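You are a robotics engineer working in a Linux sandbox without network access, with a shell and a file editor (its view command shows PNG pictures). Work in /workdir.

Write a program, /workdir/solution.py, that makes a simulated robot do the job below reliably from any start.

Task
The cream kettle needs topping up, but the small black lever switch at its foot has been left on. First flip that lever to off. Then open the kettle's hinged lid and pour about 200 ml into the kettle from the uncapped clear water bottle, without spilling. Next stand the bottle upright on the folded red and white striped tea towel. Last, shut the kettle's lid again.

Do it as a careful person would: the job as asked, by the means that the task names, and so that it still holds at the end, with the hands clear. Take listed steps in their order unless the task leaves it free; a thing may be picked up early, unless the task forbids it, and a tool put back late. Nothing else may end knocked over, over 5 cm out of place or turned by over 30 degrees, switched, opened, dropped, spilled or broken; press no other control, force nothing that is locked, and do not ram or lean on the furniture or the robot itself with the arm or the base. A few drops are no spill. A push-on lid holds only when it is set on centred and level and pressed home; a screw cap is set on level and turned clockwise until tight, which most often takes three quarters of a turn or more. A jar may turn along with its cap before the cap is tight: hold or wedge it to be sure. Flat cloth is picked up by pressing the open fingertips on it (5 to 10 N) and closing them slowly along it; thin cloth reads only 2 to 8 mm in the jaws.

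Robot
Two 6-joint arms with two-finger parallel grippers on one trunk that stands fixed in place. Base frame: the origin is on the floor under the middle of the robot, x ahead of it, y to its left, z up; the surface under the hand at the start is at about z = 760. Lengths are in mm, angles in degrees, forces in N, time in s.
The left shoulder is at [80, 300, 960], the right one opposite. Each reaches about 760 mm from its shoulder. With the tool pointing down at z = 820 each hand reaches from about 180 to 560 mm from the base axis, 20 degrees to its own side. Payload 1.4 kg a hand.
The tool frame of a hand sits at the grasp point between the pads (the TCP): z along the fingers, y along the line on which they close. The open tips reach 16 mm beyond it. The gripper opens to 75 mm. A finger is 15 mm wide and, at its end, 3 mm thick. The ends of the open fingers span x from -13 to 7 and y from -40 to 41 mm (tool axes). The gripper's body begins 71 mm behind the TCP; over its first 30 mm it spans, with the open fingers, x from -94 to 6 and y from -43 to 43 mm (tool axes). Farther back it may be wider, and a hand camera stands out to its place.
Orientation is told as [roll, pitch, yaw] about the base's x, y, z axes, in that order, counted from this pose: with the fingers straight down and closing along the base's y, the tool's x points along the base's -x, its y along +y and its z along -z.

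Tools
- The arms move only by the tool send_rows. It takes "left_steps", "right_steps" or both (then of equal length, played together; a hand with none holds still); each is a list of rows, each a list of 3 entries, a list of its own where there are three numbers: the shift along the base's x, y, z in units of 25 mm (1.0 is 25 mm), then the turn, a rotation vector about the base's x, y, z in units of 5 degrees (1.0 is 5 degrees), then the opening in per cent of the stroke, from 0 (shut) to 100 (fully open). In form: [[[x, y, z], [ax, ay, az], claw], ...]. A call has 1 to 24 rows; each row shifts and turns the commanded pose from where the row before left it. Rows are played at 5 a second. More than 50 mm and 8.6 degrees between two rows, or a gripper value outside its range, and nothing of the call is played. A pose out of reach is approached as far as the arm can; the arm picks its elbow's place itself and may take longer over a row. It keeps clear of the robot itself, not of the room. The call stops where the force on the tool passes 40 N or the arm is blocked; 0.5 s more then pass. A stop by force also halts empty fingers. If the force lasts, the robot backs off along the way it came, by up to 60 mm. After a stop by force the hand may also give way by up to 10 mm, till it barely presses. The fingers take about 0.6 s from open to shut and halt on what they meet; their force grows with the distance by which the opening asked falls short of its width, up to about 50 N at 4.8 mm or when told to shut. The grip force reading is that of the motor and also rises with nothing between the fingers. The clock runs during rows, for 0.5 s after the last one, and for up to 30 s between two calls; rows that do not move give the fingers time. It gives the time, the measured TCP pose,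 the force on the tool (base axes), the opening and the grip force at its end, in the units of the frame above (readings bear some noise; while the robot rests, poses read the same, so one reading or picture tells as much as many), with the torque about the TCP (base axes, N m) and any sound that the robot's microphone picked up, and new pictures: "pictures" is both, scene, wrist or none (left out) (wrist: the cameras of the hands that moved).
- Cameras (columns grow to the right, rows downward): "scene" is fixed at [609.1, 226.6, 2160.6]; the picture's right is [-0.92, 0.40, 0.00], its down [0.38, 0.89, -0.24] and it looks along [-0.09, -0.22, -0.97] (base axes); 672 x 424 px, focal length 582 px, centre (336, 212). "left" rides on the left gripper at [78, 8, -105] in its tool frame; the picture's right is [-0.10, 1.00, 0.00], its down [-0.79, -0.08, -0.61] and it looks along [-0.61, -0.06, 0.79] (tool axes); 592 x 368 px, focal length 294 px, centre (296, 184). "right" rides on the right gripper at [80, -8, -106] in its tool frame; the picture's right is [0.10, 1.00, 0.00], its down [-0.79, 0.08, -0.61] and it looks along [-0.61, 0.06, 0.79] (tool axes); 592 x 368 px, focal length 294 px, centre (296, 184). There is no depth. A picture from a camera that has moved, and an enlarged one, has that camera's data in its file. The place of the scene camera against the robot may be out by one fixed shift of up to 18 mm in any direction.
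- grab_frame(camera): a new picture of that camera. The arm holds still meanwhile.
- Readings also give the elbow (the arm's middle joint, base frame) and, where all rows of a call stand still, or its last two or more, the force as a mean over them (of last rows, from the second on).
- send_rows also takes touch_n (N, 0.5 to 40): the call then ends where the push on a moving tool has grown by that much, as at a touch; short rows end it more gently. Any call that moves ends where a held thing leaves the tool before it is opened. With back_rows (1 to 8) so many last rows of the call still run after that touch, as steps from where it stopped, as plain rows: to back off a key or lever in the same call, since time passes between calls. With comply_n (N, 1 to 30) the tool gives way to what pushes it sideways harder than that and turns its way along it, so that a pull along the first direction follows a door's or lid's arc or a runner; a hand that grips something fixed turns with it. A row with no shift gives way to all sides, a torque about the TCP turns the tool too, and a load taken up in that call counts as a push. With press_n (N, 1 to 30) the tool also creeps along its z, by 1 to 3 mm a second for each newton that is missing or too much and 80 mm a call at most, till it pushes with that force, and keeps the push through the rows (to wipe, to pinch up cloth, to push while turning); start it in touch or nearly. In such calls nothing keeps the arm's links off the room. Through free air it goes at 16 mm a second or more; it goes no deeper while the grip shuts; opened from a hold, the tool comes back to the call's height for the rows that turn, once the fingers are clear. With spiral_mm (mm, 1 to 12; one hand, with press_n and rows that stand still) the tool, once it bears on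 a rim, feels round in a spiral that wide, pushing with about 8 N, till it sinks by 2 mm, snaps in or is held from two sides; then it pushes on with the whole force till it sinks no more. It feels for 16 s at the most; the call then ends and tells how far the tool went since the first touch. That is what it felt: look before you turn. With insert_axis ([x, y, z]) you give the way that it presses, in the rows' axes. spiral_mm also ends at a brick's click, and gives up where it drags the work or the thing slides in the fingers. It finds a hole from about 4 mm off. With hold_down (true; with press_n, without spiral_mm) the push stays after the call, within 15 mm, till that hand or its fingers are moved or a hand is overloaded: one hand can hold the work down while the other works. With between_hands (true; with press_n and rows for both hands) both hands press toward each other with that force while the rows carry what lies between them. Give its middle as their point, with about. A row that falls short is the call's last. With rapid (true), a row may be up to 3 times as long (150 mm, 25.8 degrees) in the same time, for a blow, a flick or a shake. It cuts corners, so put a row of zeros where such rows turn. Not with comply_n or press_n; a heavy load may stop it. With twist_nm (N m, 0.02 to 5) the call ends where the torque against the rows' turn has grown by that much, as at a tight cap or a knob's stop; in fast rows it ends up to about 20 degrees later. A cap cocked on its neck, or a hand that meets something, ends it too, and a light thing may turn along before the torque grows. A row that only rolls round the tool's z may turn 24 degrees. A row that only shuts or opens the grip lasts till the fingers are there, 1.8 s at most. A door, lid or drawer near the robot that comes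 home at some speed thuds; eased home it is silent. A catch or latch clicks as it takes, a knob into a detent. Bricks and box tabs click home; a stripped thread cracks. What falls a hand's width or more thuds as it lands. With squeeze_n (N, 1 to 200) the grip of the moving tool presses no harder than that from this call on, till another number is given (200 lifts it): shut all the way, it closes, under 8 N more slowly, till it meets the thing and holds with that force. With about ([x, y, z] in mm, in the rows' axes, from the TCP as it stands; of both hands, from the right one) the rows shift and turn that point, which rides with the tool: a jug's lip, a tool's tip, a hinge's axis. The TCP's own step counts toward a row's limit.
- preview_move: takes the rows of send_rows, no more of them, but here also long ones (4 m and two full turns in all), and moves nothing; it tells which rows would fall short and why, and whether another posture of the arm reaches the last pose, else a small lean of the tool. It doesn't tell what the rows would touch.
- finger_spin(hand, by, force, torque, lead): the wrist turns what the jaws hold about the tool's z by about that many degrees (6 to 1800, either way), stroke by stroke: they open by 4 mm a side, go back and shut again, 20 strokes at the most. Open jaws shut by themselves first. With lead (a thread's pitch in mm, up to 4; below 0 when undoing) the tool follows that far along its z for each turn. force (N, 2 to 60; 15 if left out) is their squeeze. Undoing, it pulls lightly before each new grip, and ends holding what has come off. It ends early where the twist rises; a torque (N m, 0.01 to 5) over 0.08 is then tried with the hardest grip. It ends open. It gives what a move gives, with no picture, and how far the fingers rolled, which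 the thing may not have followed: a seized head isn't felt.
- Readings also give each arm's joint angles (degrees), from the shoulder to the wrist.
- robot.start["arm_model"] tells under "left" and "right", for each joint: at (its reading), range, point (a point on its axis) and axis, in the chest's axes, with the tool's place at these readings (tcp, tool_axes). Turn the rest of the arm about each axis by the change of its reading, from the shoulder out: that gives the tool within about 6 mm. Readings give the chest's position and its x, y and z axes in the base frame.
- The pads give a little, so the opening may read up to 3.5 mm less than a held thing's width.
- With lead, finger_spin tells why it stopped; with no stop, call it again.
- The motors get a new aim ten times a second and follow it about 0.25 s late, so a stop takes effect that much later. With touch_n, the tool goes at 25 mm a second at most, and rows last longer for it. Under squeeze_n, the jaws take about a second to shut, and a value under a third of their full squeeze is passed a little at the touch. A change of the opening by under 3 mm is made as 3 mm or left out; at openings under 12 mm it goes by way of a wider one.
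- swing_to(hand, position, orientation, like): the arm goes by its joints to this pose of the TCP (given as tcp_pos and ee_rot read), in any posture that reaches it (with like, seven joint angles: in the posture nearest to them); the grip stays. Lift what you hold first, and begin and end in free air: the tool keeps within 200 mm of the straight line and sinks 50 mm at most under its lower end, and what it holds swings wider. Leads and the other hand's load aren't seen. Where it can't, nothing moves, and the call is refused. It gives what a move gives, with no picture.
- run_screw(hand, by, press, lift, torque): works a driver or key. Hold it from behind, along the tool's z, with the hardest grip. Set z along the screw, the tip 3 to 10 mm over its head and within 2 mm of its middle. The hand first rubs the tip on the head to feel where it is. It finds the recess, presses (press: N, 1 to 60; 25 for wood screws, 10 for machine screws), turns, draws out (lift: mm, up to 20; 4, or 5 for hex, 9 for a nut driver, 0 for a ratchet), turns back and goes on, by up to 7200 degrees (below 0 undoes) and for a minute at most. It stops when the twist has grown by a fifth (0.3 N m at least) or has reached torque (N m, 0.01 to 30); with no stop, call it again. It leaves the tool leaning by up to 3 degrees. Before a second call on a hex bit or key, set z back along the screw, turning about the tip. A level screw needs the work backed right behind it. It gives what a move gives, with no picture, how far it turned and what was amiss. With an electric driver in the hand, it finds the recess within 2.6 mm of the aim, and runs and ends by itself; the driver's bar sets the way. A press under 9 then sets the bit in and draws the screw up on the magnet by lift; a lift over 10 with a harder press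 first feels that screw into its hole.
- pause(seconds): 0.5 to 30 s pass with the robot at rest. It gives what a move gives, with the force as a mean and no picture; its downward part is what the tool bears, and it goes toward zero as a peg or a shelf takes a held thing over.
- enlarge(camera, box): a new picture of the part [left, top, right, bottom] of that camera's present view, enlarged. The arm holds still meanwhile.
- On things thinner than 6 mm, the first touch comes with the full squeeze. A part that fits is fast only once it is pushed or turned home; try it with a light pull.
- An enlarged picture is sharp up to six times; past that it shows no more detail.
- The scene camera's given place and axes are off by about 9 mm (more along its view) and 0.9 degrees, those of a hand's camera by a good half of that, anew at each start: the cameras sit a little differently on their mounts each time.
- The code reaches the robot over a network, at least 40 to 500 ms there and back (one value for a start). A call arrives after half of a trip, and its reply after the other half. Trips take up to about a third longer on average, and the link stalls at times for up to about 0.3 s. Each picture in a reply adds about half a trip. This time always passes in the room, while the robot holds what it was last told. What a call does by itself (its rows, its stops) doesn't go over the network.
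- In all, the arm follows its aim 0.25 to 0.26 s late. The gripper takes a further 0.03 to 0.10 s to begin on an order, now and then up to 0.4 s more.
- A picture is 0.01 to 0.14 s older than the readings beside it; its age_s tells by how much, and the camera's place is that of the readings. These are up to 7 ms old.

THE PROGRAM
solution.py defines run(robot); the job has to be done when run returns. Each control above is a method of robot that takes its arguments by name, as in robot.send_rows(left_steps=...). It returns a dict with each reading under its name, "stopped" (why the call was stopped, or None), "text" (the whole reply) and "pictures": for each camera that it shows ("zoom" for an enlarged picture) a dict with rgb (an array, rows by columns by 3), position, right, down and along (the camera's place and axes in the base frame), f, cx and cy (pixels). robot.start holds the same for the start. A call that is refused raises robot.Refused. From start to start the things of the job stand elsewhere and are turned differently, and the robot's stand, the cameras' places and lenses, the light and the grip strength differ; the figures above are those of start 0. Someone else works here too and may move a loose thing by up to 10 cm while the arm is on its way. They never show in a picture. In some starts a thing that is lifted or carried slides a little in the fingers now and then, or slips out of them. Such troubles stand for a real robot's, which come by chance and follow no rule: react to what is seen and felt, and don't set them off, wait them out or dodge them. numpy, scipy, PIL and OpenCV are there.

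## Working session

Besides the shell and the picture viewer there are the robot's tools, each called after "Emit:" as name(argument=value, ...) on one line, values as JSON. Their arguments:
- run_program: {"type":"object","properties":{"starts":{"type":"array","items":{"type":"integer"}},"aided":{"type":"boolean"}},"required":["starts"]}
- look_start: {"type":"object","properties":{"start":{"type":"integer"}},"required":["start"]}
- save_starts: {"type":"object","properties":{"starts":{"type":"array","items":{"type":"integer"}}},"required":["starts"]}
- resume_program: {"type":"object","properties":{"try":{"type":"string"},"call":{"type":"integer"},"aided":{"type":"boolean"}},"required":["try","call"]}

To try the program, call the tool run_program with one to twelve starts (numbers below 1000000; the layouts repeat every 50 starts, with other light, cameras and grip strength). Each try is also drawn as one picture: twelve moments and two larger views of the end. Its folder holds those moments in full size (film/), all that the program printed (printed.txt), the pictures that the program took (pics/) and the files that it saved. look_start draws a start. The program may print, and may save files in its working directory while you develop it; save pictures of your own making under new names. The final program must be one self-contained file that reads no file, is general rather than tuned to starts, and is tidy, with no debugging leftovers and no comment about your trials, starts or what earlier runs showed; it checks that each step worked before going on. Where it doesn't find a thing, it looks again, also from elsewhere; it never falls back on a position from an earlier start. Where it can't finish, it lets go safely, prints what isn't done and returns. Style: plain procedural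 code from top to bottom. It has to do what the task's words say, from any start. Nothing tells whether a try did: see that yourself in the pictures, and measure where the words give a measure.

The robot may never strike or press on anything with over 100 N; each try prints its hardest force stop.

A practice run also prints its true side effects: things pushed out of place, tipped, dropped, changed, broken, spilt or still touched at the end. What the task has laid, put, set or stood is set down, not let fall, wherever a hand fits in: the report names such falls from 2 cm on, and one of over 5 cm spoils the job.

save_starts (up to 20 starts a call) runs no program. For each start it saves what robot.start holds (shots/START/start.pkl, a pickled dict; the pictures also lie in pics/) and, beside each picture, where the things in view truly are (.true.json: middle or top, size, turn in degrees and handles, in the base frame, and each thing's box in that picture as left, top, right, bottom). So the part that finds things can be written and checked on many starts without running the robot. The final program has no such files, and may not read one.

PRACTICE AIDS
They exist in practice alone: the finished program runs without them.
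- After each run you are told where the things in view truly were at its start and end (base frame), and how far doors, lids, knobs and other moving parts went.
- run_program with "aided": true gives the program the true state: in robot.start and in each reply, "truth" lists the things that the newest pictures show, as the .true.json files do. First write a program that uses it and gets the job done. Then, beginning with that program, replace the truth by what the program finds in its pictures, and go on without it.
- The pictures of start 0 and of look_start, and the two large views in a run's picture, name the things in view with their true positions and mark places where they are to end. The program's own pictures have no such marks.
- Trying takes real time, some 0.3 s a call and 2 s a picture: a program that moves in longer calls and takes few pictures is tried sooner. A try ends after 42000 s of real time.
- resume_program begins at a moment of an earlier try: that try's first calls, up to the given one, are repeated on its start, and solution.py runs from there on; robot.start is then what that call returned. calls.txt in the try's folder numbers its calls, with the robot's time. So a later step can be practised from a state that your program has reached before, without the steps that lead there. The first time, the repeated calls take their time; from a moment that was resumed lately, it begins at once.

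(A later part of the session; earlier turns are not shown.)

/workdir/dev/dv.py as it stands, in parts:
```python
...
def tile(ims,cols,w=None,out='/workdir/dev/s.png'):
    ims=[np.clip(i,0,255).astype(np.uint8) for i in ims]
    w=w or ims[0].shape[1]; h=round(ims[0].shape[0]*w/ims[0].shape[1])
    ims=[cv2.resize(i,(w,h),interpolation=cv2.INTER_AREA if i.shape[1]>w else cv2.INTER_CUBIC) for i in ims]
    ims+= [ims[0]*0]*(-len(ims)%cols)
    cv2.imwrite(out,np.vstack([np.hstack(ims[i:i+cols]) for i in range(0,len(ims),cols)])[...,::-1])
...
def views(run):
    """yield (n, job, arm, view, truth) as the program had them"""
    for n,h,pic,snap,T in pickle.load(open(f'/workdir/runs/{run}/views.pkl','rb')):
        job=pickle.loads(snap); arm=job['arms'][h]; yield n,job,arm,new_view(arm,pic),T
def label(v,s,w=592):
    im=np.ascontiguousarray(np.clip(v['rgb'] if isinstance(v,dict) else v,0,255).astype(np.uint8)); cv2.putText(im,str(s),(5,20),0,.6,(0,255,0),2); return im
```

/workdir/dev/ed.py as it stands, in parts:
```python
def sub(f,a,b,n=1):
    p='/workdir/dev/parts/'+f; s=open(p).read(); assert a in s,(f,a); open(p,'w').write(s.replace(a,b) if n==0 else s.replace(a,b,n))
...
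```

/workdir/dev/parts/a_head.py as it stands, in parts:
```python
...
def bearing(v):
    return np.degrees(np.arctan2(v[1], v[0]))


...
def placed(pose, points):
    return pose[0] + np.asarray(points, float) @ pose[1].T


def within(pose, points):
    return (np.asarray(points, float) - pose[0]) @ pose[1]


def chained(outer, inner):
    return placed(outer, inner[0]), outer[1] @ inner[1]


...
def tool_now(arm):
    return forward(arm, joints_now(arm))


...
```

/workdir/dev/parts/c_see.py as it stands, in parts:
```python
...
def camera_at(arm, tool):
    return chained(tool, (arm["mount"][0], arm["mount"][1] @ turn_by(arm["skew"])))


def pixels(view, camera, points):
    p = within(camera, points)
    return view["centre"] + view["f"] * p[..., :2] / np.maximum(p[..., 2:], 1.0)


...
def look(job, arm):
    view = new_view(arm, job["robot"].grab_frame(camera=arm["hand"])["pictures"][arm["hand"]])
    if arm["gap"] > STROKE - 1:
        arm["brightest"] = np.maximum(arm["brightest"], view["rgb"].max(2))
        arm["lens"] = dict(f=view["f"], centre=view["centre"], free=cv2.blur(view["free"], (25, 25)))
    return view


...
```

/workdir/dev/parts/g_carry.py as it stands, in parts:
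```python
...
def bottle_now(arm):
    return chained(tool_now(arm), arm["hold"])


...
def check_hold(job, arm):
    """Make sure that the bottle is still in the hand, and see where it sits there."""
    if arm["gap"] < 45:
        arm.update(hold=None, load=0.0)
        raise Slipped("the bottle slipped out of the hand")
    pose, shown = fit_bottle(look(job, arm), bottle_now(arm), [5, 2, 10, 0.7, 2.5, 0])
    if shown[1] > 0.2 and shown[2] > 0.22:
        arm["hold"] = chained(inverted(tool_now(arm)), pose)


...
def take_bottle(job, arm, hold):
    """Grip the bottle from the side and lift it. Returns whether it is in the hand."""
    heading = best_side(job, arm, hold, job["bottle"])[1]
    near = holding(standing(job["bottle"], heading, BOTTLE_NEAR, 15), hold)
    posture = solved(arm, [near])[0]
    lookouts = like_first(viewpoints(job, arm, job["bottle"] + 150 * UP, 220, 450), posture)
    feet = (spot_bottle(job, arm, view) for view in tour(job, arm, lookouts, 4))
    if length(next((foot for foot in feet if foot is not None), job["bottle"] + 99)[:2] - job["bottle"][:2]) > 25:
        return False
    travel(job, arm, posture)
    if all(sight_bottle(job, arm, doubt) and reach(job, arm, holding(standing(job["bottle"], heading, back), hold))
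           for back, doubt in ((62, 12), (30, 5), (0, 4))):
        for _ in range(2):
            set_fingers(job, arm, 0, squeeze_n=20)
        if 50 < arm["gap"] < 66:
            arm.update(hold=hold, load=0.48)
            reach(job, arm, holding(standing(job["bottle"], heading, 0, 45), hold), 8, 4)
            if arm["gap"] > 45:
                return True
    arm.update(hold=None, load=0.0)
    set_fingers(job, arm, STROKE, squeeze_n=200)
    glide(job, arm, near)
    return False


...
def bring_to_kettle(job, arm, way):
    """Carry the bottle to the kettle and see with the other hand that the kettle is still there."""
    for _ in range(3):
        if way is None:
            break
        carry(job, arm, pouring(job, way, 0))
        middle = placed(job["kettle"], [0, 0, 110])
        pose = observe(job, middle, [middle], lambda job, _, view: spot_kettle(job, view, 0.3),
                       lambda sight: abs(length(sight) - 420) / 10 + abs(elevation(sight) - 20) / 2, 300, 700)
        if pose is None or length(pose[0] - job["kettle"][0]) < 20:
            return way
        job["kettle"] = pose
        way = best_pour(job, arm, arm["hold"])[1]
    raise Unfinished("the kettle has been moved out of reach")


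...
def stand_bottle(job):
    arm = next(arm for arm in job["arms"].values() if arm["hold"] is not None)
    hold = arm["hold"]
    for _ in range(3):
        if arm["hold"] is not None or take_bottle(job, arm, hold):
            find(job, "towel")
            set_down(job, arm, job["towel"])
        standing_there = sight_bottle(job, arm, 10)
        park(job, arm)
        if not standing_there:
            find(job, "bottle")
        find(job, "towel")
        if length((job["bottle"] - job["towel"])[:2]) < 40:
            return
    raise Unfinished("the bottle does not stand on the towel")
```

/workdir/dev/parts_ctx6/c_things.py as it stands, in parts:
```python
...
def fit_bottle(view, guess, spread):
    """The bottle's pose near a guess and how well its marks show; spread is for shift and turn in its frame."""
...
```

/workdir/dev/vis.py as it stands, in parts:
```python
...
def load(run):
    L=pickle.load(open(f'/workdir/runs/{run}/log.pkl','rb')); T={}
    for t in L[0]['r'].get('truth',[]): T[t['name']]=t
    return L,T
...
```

```bash
cd /workdir/dev && export OMP_NUM_THREADS=1 && python3 - <<'E'
from ed import *
sub('g_carry.py','''    pose, shown = fit_bottle(look(job, arm), bottle_now(arm), [5, 2, 10, 0.7, 2.5, 0])''','''    pose, shown = fit_bottle(look(job, arm), chained(tool_now(arm), arm["grip"]), [5, 2, 10, 0.7, 1.2, 0])''')
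sub('g_carry.py','arm.update(hold=hold, load=0.48)','arm.update(hold=hold, grip=hold, load=0.48)')
sub('g_carry.py','''    hold = arm["hold"]
    for _ in range(3):
        if arm["hold"] is not None or take_bottle(job, arm, hold):''','''    for _ in range(3):
        if arm["hold"] is not None or take_bottle(job, arm, arm["grip"]):''')
E
cat t44.py; cat t62.py; cat t63.py; ls /workdir/shots/17 /workdir/shots/17/pics
```

```text
from dv import *
L=pickle.load(open('layouts.pkl','rb'))
def nominal(lay):
    n,K,h,B,T,_=lay
    job=pickle.loads(pickle.load(open('/workdir/runs/024_start12/snaps.pkl','rb'))['switch_off'][1])
    for a in job['arms'].values():
        a.update(root=a['told']['root'],tcp=a['told']['tcp'],offsets=np.zeros(6),flex=np.zeros(6),slack=np.zeros(6),read=PARKED+[12*a['side'],0,0,0,0,0],opening=STROKE,gap=STROKE,views=[])
    st=pickle.load(open(f'/workdir/shots/{n}/start.pkl','rb'))
    pts=[]
    for hd,a in job['arms'].items():
        a['home']=inverse(a['told'],read_pose(st,hd)); a['adrift']=False; pts.append(arm_points(a,a['home'],STROKE)[0])
        a['read']=parked(a); a['resting']=arm_points(a,a['read'],STROKE)
    job['extent']=(np.vstack([STAND]+pts)@COMPASS.T).max(0)
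    job.update(kettle=(K,rz(h)),bottle=B,towel=T,lid=0.0,hints=[]); return job
def chk(job,arm,pose,gap,views=None):
    g=inverse(arm,pose); vs=like_first(views if views is not None else kettle_viewpoints(job,arm,250,520),g)
    if not vs: return 'NOVIEW'
    arm['opening']=gap; t=time.time(); legs=route(job,arm,vs[0],g); 
    s=f"v{len(vs)} c{clearance(job,arm,g):.0f} "+('NOROUTE' if legs is None else f"l{len(legs)} m{min(clearance(job,arm,q) for leg in legs for q in leg):.0f}")+f" {time.time()-t:.0f}s"
    arm['opening']=STROKE; return s
if __name__=='__main__':
  for lay in L[int(sys.argv[1])::int(sys.argv[2])]:
    job=nominal(lay); out=[f"{lay[0]:2d}"]
    try: a,p,c=plan_hook(job); out.append(f"H {a['hand'][0]}{c[0]} {chk(job,a,p,HOOK_GAP)}")
    except Unfinished as e: out.append('H FAIL')
    try: a,p,c=plan_knob(job); out.append(f"K {a['hand'][0]}{c} {chk(job,a,knob_pose(job,c,0,back=55,up=8),KNOB_GAP)}")
    except Unfinished as e: out.append('K FAIL')
    job['lid']=LID_OPEN
    try:
        a,p,(hold,way)=plan_bottle(job); r,hd=best_side(job,a,hold,job['bottle'])
        out.append(f"B {a['hand'][0]} r{r:.0f} {[round(float(x)) for x in way]} {chk(job,a,holding(standing(job['bottle'],hd,BOTTLE_NEAR,15),hold),STROKE,viewpoints(job,a,job['bottle']+150*UP,220,450))}")
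    except Unfinished as e: out.append('B FAIL')
    job['bottle']=job['towel']
    try: a,p,c=plan_knob(job); out.append(f"S {a['hand'][0]}{c} {chk(job,a,knob_pose(job,c,LID_OPEN,back=55,up=8),KNOB_GAP)}")
    except Unfinished as e: out.append('S FAIL')
    print(' | '.join(out),flush=True)
from t44 import *
def kp(job,heading,angle,pitch,depth):
    axes=pointing(heading,pitch); return chained(job['kettle'],chained(lid_frame(angle),(KNOB+axes@[6,0,depth],axes)))
for lay in L:
    if lay[0] not in(32,17): continue
    job=nominal(lay); print(lay[:5])
    for h,a in job['arms'].items():
        for depth in(6,-6):
            res=[]
            for hd in range(-180,180,15):
                best=-1
                for pitch in(3,):
                    top=-1
                    for ang in range(0,86,3):
                        if leeway(inverse(a,kp(job,hd,ang,pitch,depth)))<0: break
                        top=ang
                    best=max(best,top)
                if best>=0: res.append((hd,best))
            print(h,depth,res)
        for ang in(60,70,82):
            b=max((leeway(inverse(a,kp(job,hd,ang,p,-6))),hd,p) for hd in range(-180,180,5) for p in range(-5,60,5)); print('  ',ang,np.round(b))
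from t44 import *
lay=[l for l in L if l[0]==3][0]; job=nominal(lay); job['lid']=LID_OPEN; a=job['arms']['left']
T=lay[5].values() if isinstance(lay[5],dict) else lay[5]
print([t for t in T if 'towel' in t['name']])
out=unit((job['towel']-a['root'])*[1,1,0])
for pitch,height in((20,92),(28,85),(35,75),(42,62)):
    hold=grip_of(pitch,height)
    P=placed(hold,BOTTLE_POINTS); print(pitch,'bottle pts in body zone',P[(P[:,0]>-100)][:,2].min().round(),'bottle',best_side(job,a,hold,job['bottle']))
    for d in(0,15,30,45):
        foot=job['towel']+d*out; offs=(0,0),(0,45),(BOTTLE_NEAR,15)
        lee=[(min(leeway(inverse(a,holding(standing(foot,hd,*o),hold))) for o in offs),hd) for hd in range(-180,180,8)]
        ok=[(hd,round(l),round(min(clearance(job,dict(a,hold=hold),inverse(a,holding(standing(foot,hd,*o),hold)),STROKE) for o in offs))) for l,hd in lee if l>-4]
        print('   ',d,ok[::2],inverse(a,holding(standing(foot,max(lee)[1]),hold)),np.round(max(lee)))
/workdir/shots/17:
pics
start.pkl

/workdir/shots/17/pics:
000_left.json
000_left.png
000_left.true.json
000_right.json
000_right.png
000_right.true.json
000_scene.json
000_scene.png
000_scene.true.json
```

```bash
cd /workdir/dev && export OMP_NUM_THREADS=1 && python3 - <<'E'
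from t44 import *
ims=[]
for s in (3,17,32,44,45):
    im=cv2.imread(f'/workdir/shots/{s}/pics/000_scene.png')[...,::-1]; ims.append(label(im,s))
    lay=[l for l in L if l[0]==s][0]; print(lay[:5])
tile(ims,3,640)
E
python3 t62.py
```

```text
(3, array([466.8, 452.2, 760. ]), 135.0, array([161., 554., 760.]), array([234., 209., 777.]))
(17, array([643.8, 134.2, 760. ]), 135.0, array([284., 148., 760.]), array([ 513., -127.,  777.]))
(32, array([713.8,  63.2, 760. ]), 135.0, array([329.,  54., 760.]), array([ 448., -115.,  777.]))
(44, array([713.8,  63.2, 760. ]), 135.0, array([327.,  53., 760.]), array([ 479., -142.,  777.]))
(45, array([713.8,  63.2, 760. ]), 135.0, array([354., -28., 760.]), array([ 493., -165.,  777.]))
(17, array([643.8, 134.2, 760. ]), 135.0, array([284., 148., 760.]), array([ 513., -127.,  777.]))
left 6 [(-180, 33), (-165, 36), (-150, 39), (-135, 42), (-120, 42), (-105, 39), (-90, 36), (150, 12), (165, 24)]
left -6 [(-180, 33), (-165, 39), (-150, 42), (-135, 42), (-120, 42), (-105, 39), (-90, 36), (150, 12), (165, 24)]
   60 [-99. 175.  55.]
   70 [-99. 175.  55.]
   82 [-99. 175.  55.]
right 6 [(-120, 18), (-105, 42), (-90, 66), (-75, 54)]
right -6 [(-135, 0), (-120, 27), (-105, 54), (-90, 84), (-75, 84), (-60, 6)]
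   60 [ 15. -85.  -5.]
   70 [ 14. -85.  -5.]
   82 [ 13. -85.  -5.]
(32, array([713.8,  63.2, 760. ]), 135.0, array([329.,  54., 760.]), array([ 448., -115.,  777.]))
left 6 [(-180, 15), (-165, 21), (-150, 21), (-135, 21), (-120, 15), (-105, 0), (165, 9)]
left -6 [(-180, 18), (-165, 21), (-150, 24), (-135, 21), (-120, 18), (-105, 3), (165, 9)]
   60 [-99. 175.  55.]
   70 [-99. 175.  55.]
   82 [-99. 175.  55.]
right 6 [(-120, 6), (-105, 15), (-90, 9)]
right -6 [(-120, 15), (-105, 27), (-90, 24)]
   60 [-99. 175.  55.]
   70 [-99. 175.  55.]
   82 [-99. 175.  55.]
```

View /workdir/dev/s.png

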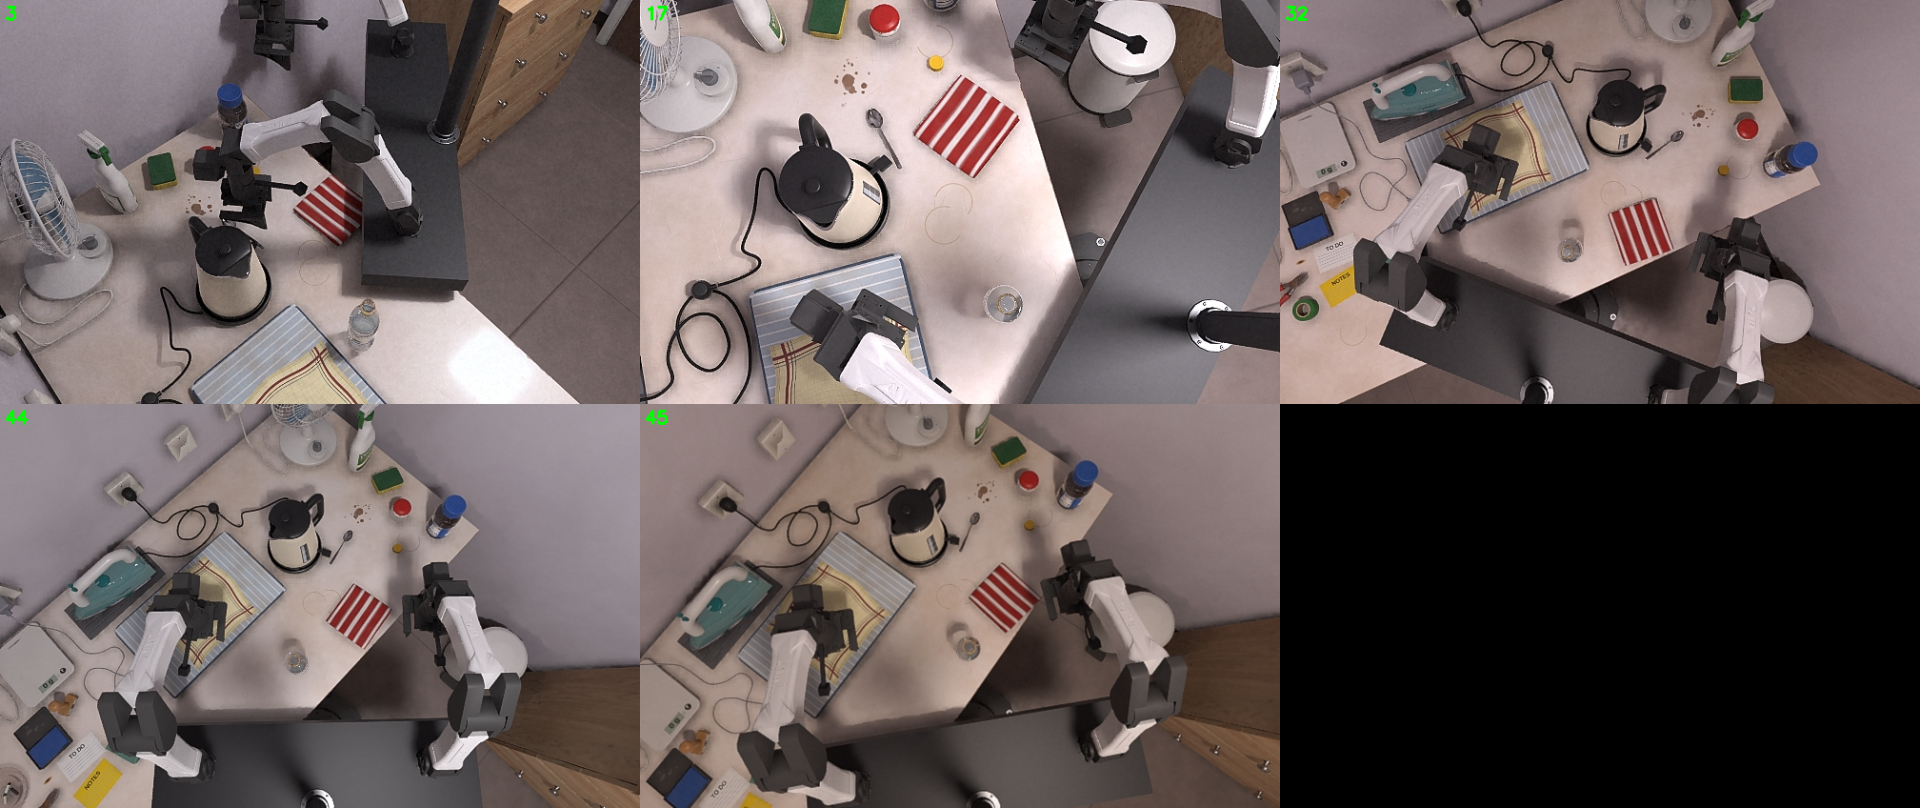

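```bash
cd /workdir/dev && export OMP_NUM_THREADS=1 && python3 - <<'E'
from dv import *
import json
T=json.load(open('/workdir/shots/32/pics/000_scene.true.json'))
T=T if isinstance(T,list) else T.get('things',T)
for t in T:
    if 'kettle' in t['name']: print(t)
out=[]
for run in sorted(glob.glob('/workdir/runs/02[3-7]_start*')):
    if not os.path.exists(run+'/views.pkl'): continue
    for n,h,pic,snap,T in pickle.load(open(run+'/views.pkl','rb')):
        a=T.get('kettle lid',{}).get('now')
        if pic['f']>400 and a is not None and (a>0.5):
            job=pickle.loads(snap); arm=job['arms'][h]
            eye=within(job['kettle'],camera_at(arm,tool_now(arm))[0])
            out.append((run.split('/')[-1],n,h,a,int(pic['f']),eye.round()))
for o in out:
    if o[3]<45 or abs(bearing(o[5]))<70: print(o)
E
```

```text
{'name': 'kettle switch', 'centre': [685.0, -43.0, 789.0], 'handles': [[684.0, -48.0, 791.0]], 'moves': 'turns', 'axis': [0.97, -0.26, 0.0], 'pivot': [695.0, -6.0, 798.0], 'now': 14.0, 'shut_open': [0.0, 14.0], 'box': [375, 145, 391, 161]}
{'name': 'kettle lid', 'centre': [717.0, 62.0, 975.0], 'handles': [[705.0, 73.0, 998.0]], 'moves': 'turns', 'axis': [0.71, 0.71, 0.0], 'pivot': [758.0, 20.0, 975.0], 'now': -0.0, 'shut_open': [0.0, 82.0], 'box': [333, 83, 385, 133]}
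{'name': 'kettle', 'centre': [736.0, 41.0, 874.0], 'size': [219.0, 156.0, 196.0], 'yaw': -45.0, 'tilt': 0, 'foot_top_z': [776.0, 972.0], 'handles': [[803.0, -25.0, 889.0]], 'box': [325, 88, 406, 160]}
('024_start43', 207, 'left', 82.0, 403, array([275., 394., 299.]))
('024_start43', 208, 'left', 82.0, 502, array([275., 394., 299.]))
('024_start43', 209, 'left', 82.0, 519, array([275., 394., 299.]))
('024_start43', 212, 'left', 82.0, 532, array([342., 392., 298.]))
('024_start43', 213, 'left', 82.0, 494, array([342., 392., 298.]))
('024_start43', 223, 'left', 82.0, 444, array([244., 407., 300.]))
('024_start43', 224, 'left', 82.0, 523, array([244., 407., 300.]))
('024_start43', 227, 'left', 82.0, 546, array([308., 388., 388.]))
('024_start43', 228, 'left', 82.0, 542, array([308., 388., 388.]))
('024_start43', 229, 'left', 82.0, 845, array([308., 388., 388.]))
('024_start43', 281, 'left', 82.0, 463, array([309., 392., 299.]))
('024_start43', 282, 'left', 82.0, 518, array([309., 392., 299.]))
('024_start43', 285, 'left', 82.0, 519, array([244., 410., 296.]))
('024_start43', 415, 'left', 81.9, 625, array([205., 268., 294.]))
('024_start47', 203, 'left', 82.0, 774, array([340., 492., 391.]))
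('024_start47', 227, 'left', 82.0, 870, array([337., 499., 387.]))
('024_start47', 228, 'left', 82.0, 688, array([337., 499., 387.]))
('024_start47', 231, 'left', 82.0, 870, array([366., 485., 388.]))
('024_start47', 232, 'left', 82.0, 675, array([366., 485., 388.]))
('024_start47', 250, 'left', 82.0, 957, array([436., 484., 388.]))
('024_start47', 251, 'left', 82.0, 767, array([436., 484., 388.]))
('024_start47', 254, 'left', 82.0, 584, array([335., 498., 299.]))
('024_start47', 264, 'left', 82.0, 546, array([220., 506., 298.]))
('024_start47', 267, 'left', 82.0, 640, array([465., 497., 388.]))
('024_start47', 290, 'left', 82.0, 814, array([351., 408., 386.]))
('024_start47', 308, 'left', 82.0, 497, array([197., 404., 388.]))
('024_start47', 311, 'left', 82.0, 664, array([215., 290., 388.]))
('025_start20', 170, 'left', 82.0, 485, array([380., 526., 293.]))
('025_start20', 171, 'left', 82.0, 750, array([380., 526., 293.]))
('025_start20', 258, 'left', 82.0, 859, array([263., 501., 293.]))
('025_start20', 284, 'left', 82.0, 662, array([411., 520., 293.]))
('025_start20', 318, 'left', 82.0, 460, array([358., 446., 296.]))
('025_start20', 319, 'left', 82.0, 594, array([358., 446., 296.]))
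('025_start20', 342, 'left', 82.0, 452, array([153., 389., 296.]))
('025_start20', 343, 'left', 82.0, 453, array([153., 389., 296.]))
('025_start20', 346, 'left', 82.0, 645, array([204., 445., 382.]))
('025_start20', 347, 'left', 82.0, 925, array([204., 445., 382.]))
('025_start20', 348, 'left', 82.0, 726, array([204., 445., 382.]))
('025_start20', 363, 'left', 82.0, 609, array([479., 538., 379.]))
('025_start21', 167, 'left', 81.9, 664, array([346., 505., 303.]))
('025_start21', 257, 'left', 81.9, 826, array([257., 538., 308.]))
('025_start21', 258, 'left', 81.9, 598, array([257., 538., 308.]))
('025_start21', 261, 'left', 81.9, 887, array([258., 536., 394.]))
('025_start21', 262, 'left', 81.9, 675, array([258., 536., 394.]))
('025_start21', 263, 'left', 81.9, 841, array([258., 536., 394.]))
('025_start21', 281, 'left', 81.9, 897, array([315., 505., 307.]))
('025_start21', 284, 'left', 81.9, 1006, array([382., 506., 305.]))
('025_start21', 285, 'left', 81.9, 647, array([382., 506., 305.]))
('025_start21', 300, 'left', 81.9, 814, array([258., 538., 397.]))
('025_start21', 326, 'left', 81.9, 535, array([296., 428., 304.]))
('025_start21', 327, 'left', 81.9, 433, array([296., 428., 304.]))
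('025_start21', 328, 'left', 81.9, 432, array([296., 428., 304.]))
('025_start21', 331, 'left', 81.9, 602, array([296., 427., 392.]))
('025_start21', 332, 'left', 81.9, 482, array([296., 427., 392.]))
('025_start21', 333, 'left', 81.9, 866, array([296., 427., 392.]))
('025_start37', 286, 'left', 81.8, 921, array([252., 445., 298.]))
('025_start37', 289, 'left', 81.8, 731, array([160., 434., 297.]))
('025_start37', 290, 'left', 81.8, 667, array([160., 434., 297.]))
('025_start37', 313, 'left', 81.8, 636, array([376., 416., 295.]))
('025_start37', 324, 'left', 81.8, 779, array([251., 448., 385.]))
('025_start37', 357, 'left', 81.8, 600, array([291., 335., 385.]))
('025_start37', 358, 'left', 81.8, 762, array([291., 335., 385.]))
('025_start37', 382, 'left', 81.8, 519, array([138., 331., 383.]))
('025_start37', 383, 'left', 81.8, 520, array([138., 331., 383.]))
('025_start37', 384, 'left', 81.8, 820, array([138., 331., 383.]))
('025_start37', 397, 'left', 81.8, 672, array([342., 410., 384.]))
('025_start4', 185, 'left', 82.0, 660, array([394., 494., 389.]))
('025_start4', 269, 'left', 82.0, 825, array([201., 495., 304.]))
('025_start4', 292, 'left', 82.0, 591, array([294., 459., 304.]))
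('025_start4', 295, 'left', 82.0, 884, array([294., 460., 391.]))
('025_start4', 336, 'left', 82.0, 413, array([241., 385., 301.]))
('025_start4', 339, 'left', 82.0, 808, array([240., 386., 391.]))
('025_start4', 380, 'left', 82.0, 677, array([293., 459., 394.]))
('025_start4', 381, 'left', 82.0, 852, array([293., 459., 394.]))
('025_start43', 327, 'left', 81.9, 784, array([221., 433., 301.]))
('025_start47', 185, 'left', 81.9, 699, array([340., 491., 301.]))
('025_start47', 265, 'left', 81.9, 897, array([219., 496., 303.]))
('025_start47', 288, 'left', 81.9, 638, array([401., 473., 303.]))
('025_start47', 327, 'left', 81.9, 422, array([347., 400., 302.]))
('025_start47', 348, 'left', 81.9, 407, array([142., 340., 304.]))
('025_start47', 349, 'left', 81.9, 422, array([142., 340., 304.]))
('025_start47', 352, 'left', 81.9, 606, array([194., 394., 390.]))
('025_start47', 365, 'left', 81.9, 688, array([363., 476., 397.]))
('025_start47', 368, 'left', 81.9, 672, array([433., 489., 397.]))
('027_start16', 258, 'left', 82.0, 659, array([211., 486., 298.]))
('027_start2', 295, 'left', 81.9, 694, array([314., 493., 386.]))
('027_start22', 251, 'left', 81.9, 638, array([271., 500., 299.]))
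('027_start35', 194, 'left', 82.0, 802, array([371., 534., 387.]))
('027_start35', 212, 'right', 82.0, 401, array([125., 322., 146.]))
('027_start35', 292, 'left', 82.0, 689, array([345., 542., 305.]))
('027_start41', 189, 'left', 81.8, 494, array([316., 455., 294.]))
('027_start41', 265, 'left', 81.8, 561, array([234., 433., 298.]))
('027_start6', 263, 'left', 82.0, 707, array([306., 467., 302.]))
('027_start7', 255, 'left', 81.7, 685, array([266., 538., 302.]))
```

```bash
cd /workdir/dev && export OMP_NUM_THREADS=1 && python3 - <<'E'
from dv import *
ims=[]
for run,ns in (('025_start21',(284,261)),('027_start2',(295,)),('027_start35',(194,))):
    for n,job,arm,v,T in views(run):
        if n in ns:
            c=pixels(v,v['camera'],placed(job['kettle'],[-20,0,255])); s=v['f']/within(v['camera'],placed(job['kettle'],[-20,0,255]))[2]
            x0,y0=int(c[0]-120*s),int(c[1]-90*s); im=v['rgb'][max(y0,0):y0+int(180*s),max(x0,0):x0+int(240*s)]
            im=255*(im/255)**0.5; ims.append(label(cv2.resize(im,(720,540),interpolation=cv2.INTER_CUBIC),f'{run} {n}'))
tile(ims,2,720)
E
```

```text
Traceback (most recent call last):
  File "<stdin>", line 8, in <module>
cv2.error: OpenCV(4.12.0) /io/opencv/modules/imgproc/src/resize.cpp:4208: error: (-215:Assertion failed) !ssize.empty() in function 'resize'
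```

View /workdir/dev/s.png

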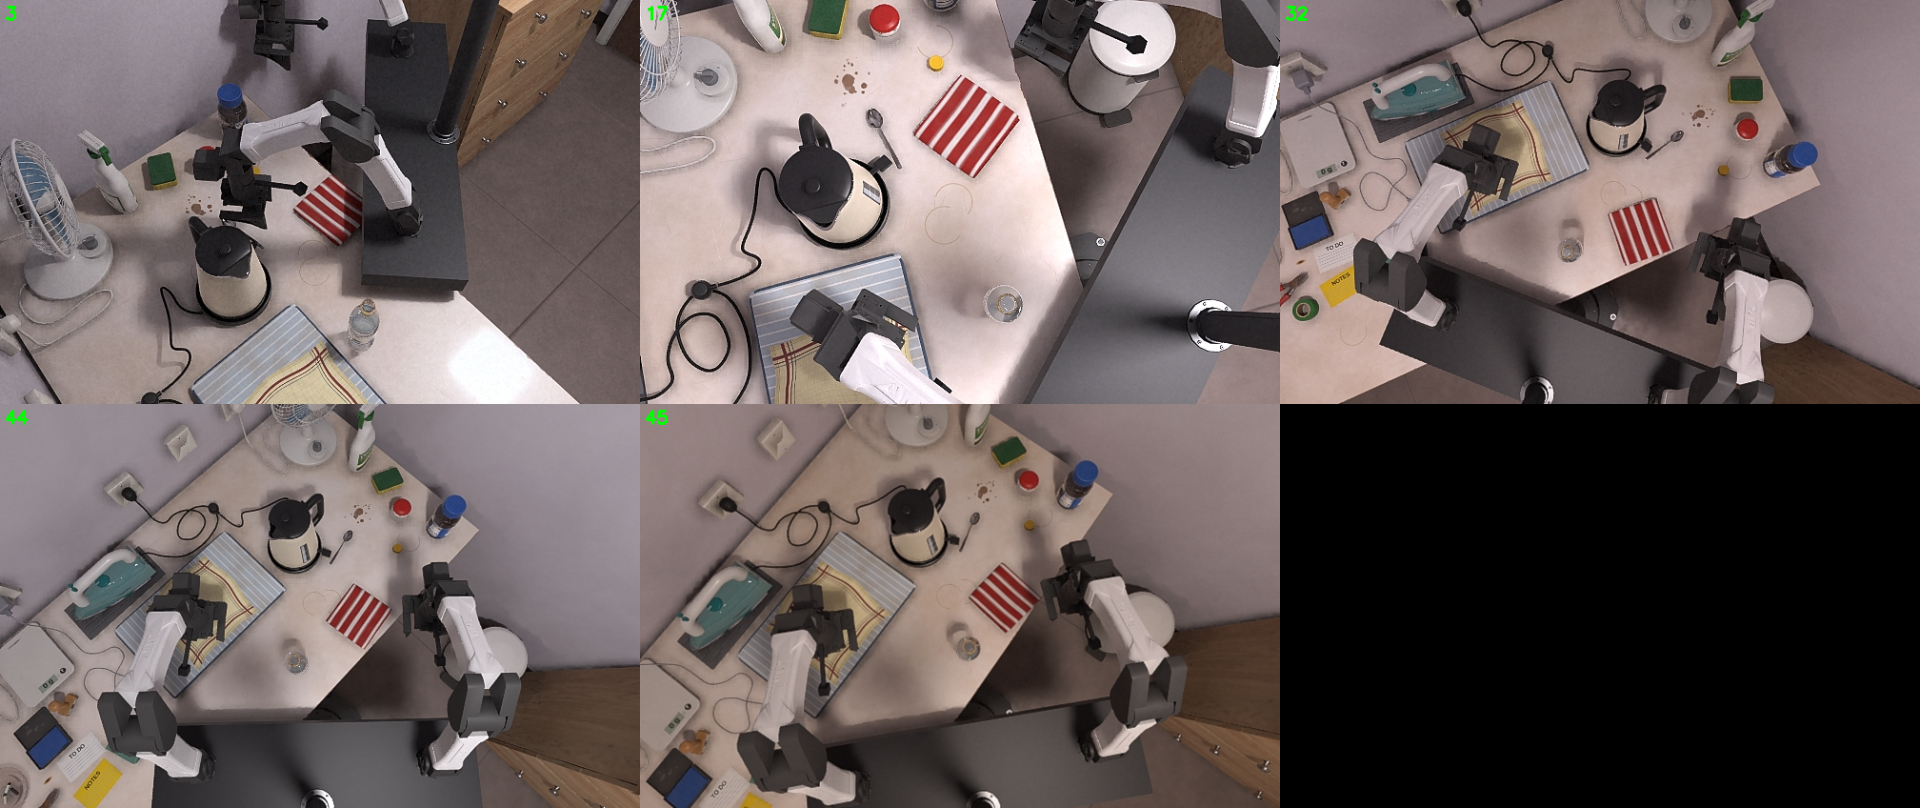

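```bash
cd /workdir/dev && export OMP_NUM_THREADS=1 && python3 - <<'E'
from dv import *
ims=[]
for run,ns in (('027_start16',(258,)),('027_start2',(295,)),('027_start6',(263,)),('027_start35',(212,))):
    for n,job,arm,v,T in views(run):
        if n in ns:
            im=255*(v['rgb']/255)**0.5; ims.append(label(im,f'{run} {n}'))
tile(ims,2,800)
E
```

```text
(no output)
```

View /workdir/dev/s.png

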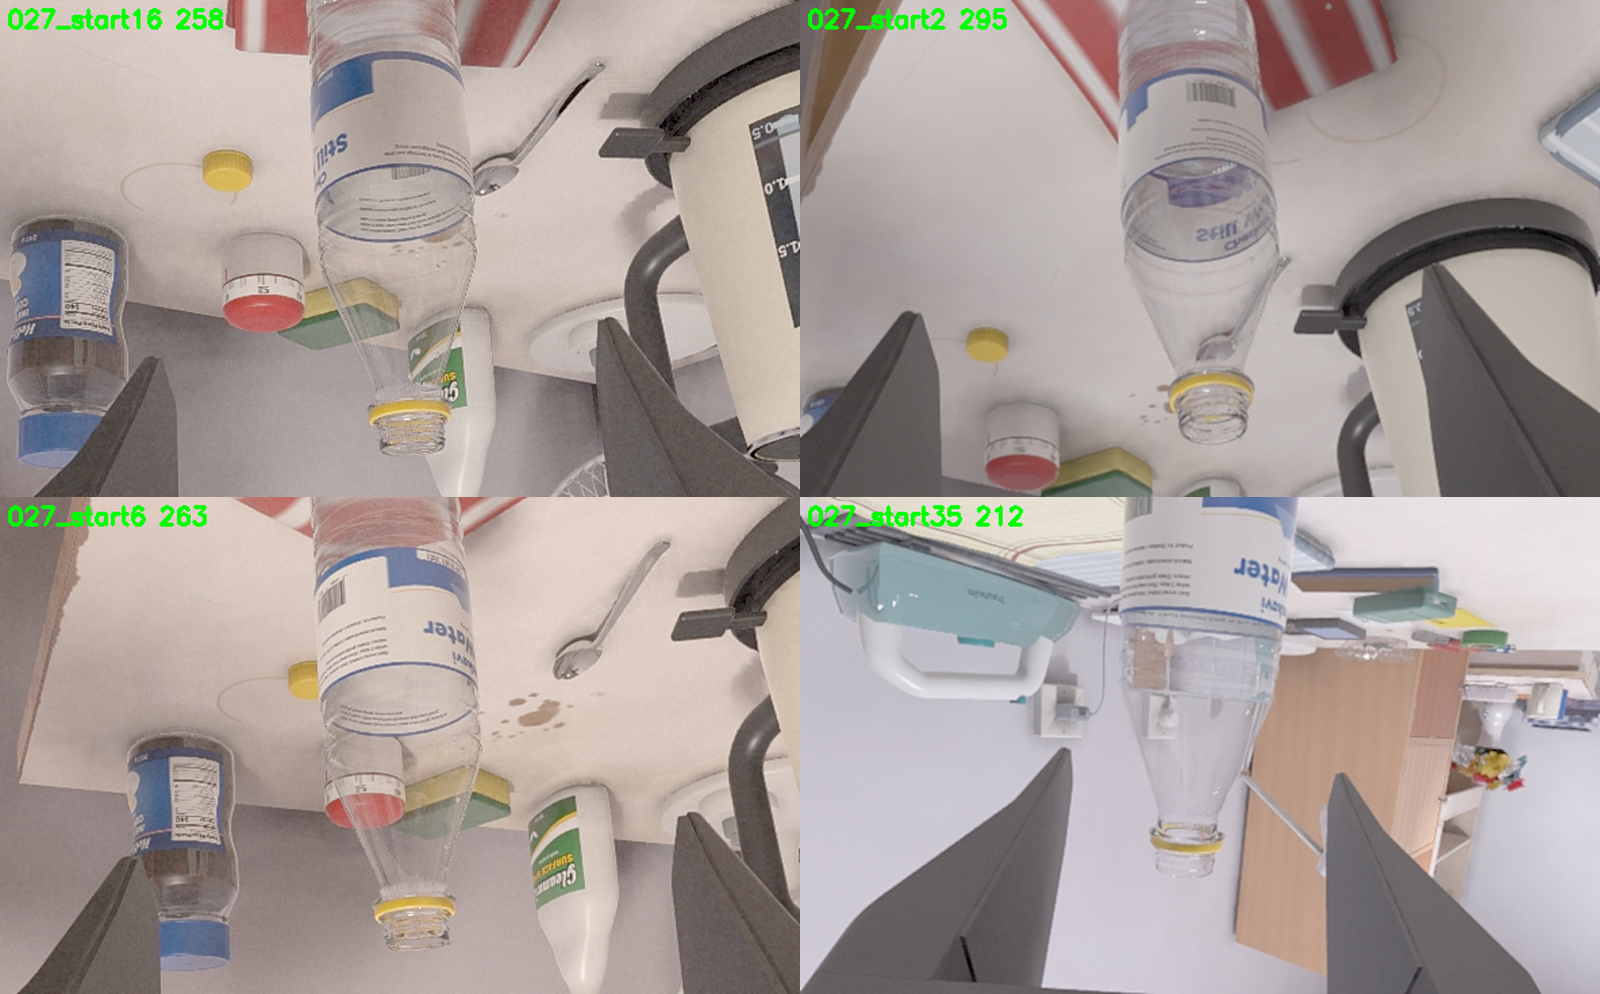

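```bash
cd /workdir/dev && export OMP_NUM_THREADS=1 && python3 - <<'E'
from dv import *
c=[]
for run in sorted(glob.glob('/workdir/runs/02[3-7]_start*')):
    if not os.path.exists(run+'/views.pkl'): continue
    for n,h,pic,snap,T in pickle.load(open(run+'/views.pkl','rb')):
        a=T.get('kettle lid',{}).get('now')
        if a is None: continue
        job=pickle.loads(snap); arm=job['arms'][h]
        if job['kettle'] is None: continue
        cam=camera_at(arm,tool_now(arm)); v=dict(f=pic['f'],centre=np.array([pic['cx'],pic['cy']]))
        p=placed(job['kettle'],[-20,0,250]); uv=pixels(v,cam,p); s=pic['f']/within(cam,p)[2]
        if s>1.2 and abs(uv-[296,184]).max()<120: c.append((a,bearing(within(job['kettle'],cam[0])),s,run[14:],n,pic['rgb']))
op=sorted([x for x in c if x[0]>45],key=lambda x:abs(x[1]))
aj=[x for x in c if 1<x[0]<45]; sh=[x for x in c if x[0]<1]
print([np.round(x[:3],1).tolist() for x in op[:4]],len(aj))
pick=op[:2]+op[-2:-1]+(aj[:2]+sh[:3])[:3]
tile([label(255*(x[5]/255)**0.5,f'{x[3]} {x[4]} {x[0]}') for x in pick],2,800)
E
```

```text
[[81.9, 52.6, 1.8], [82.0, 82.2, 1.8], [82.0, 86.2, 1.9], [81.9, 86.4, 1.8]] 0
```

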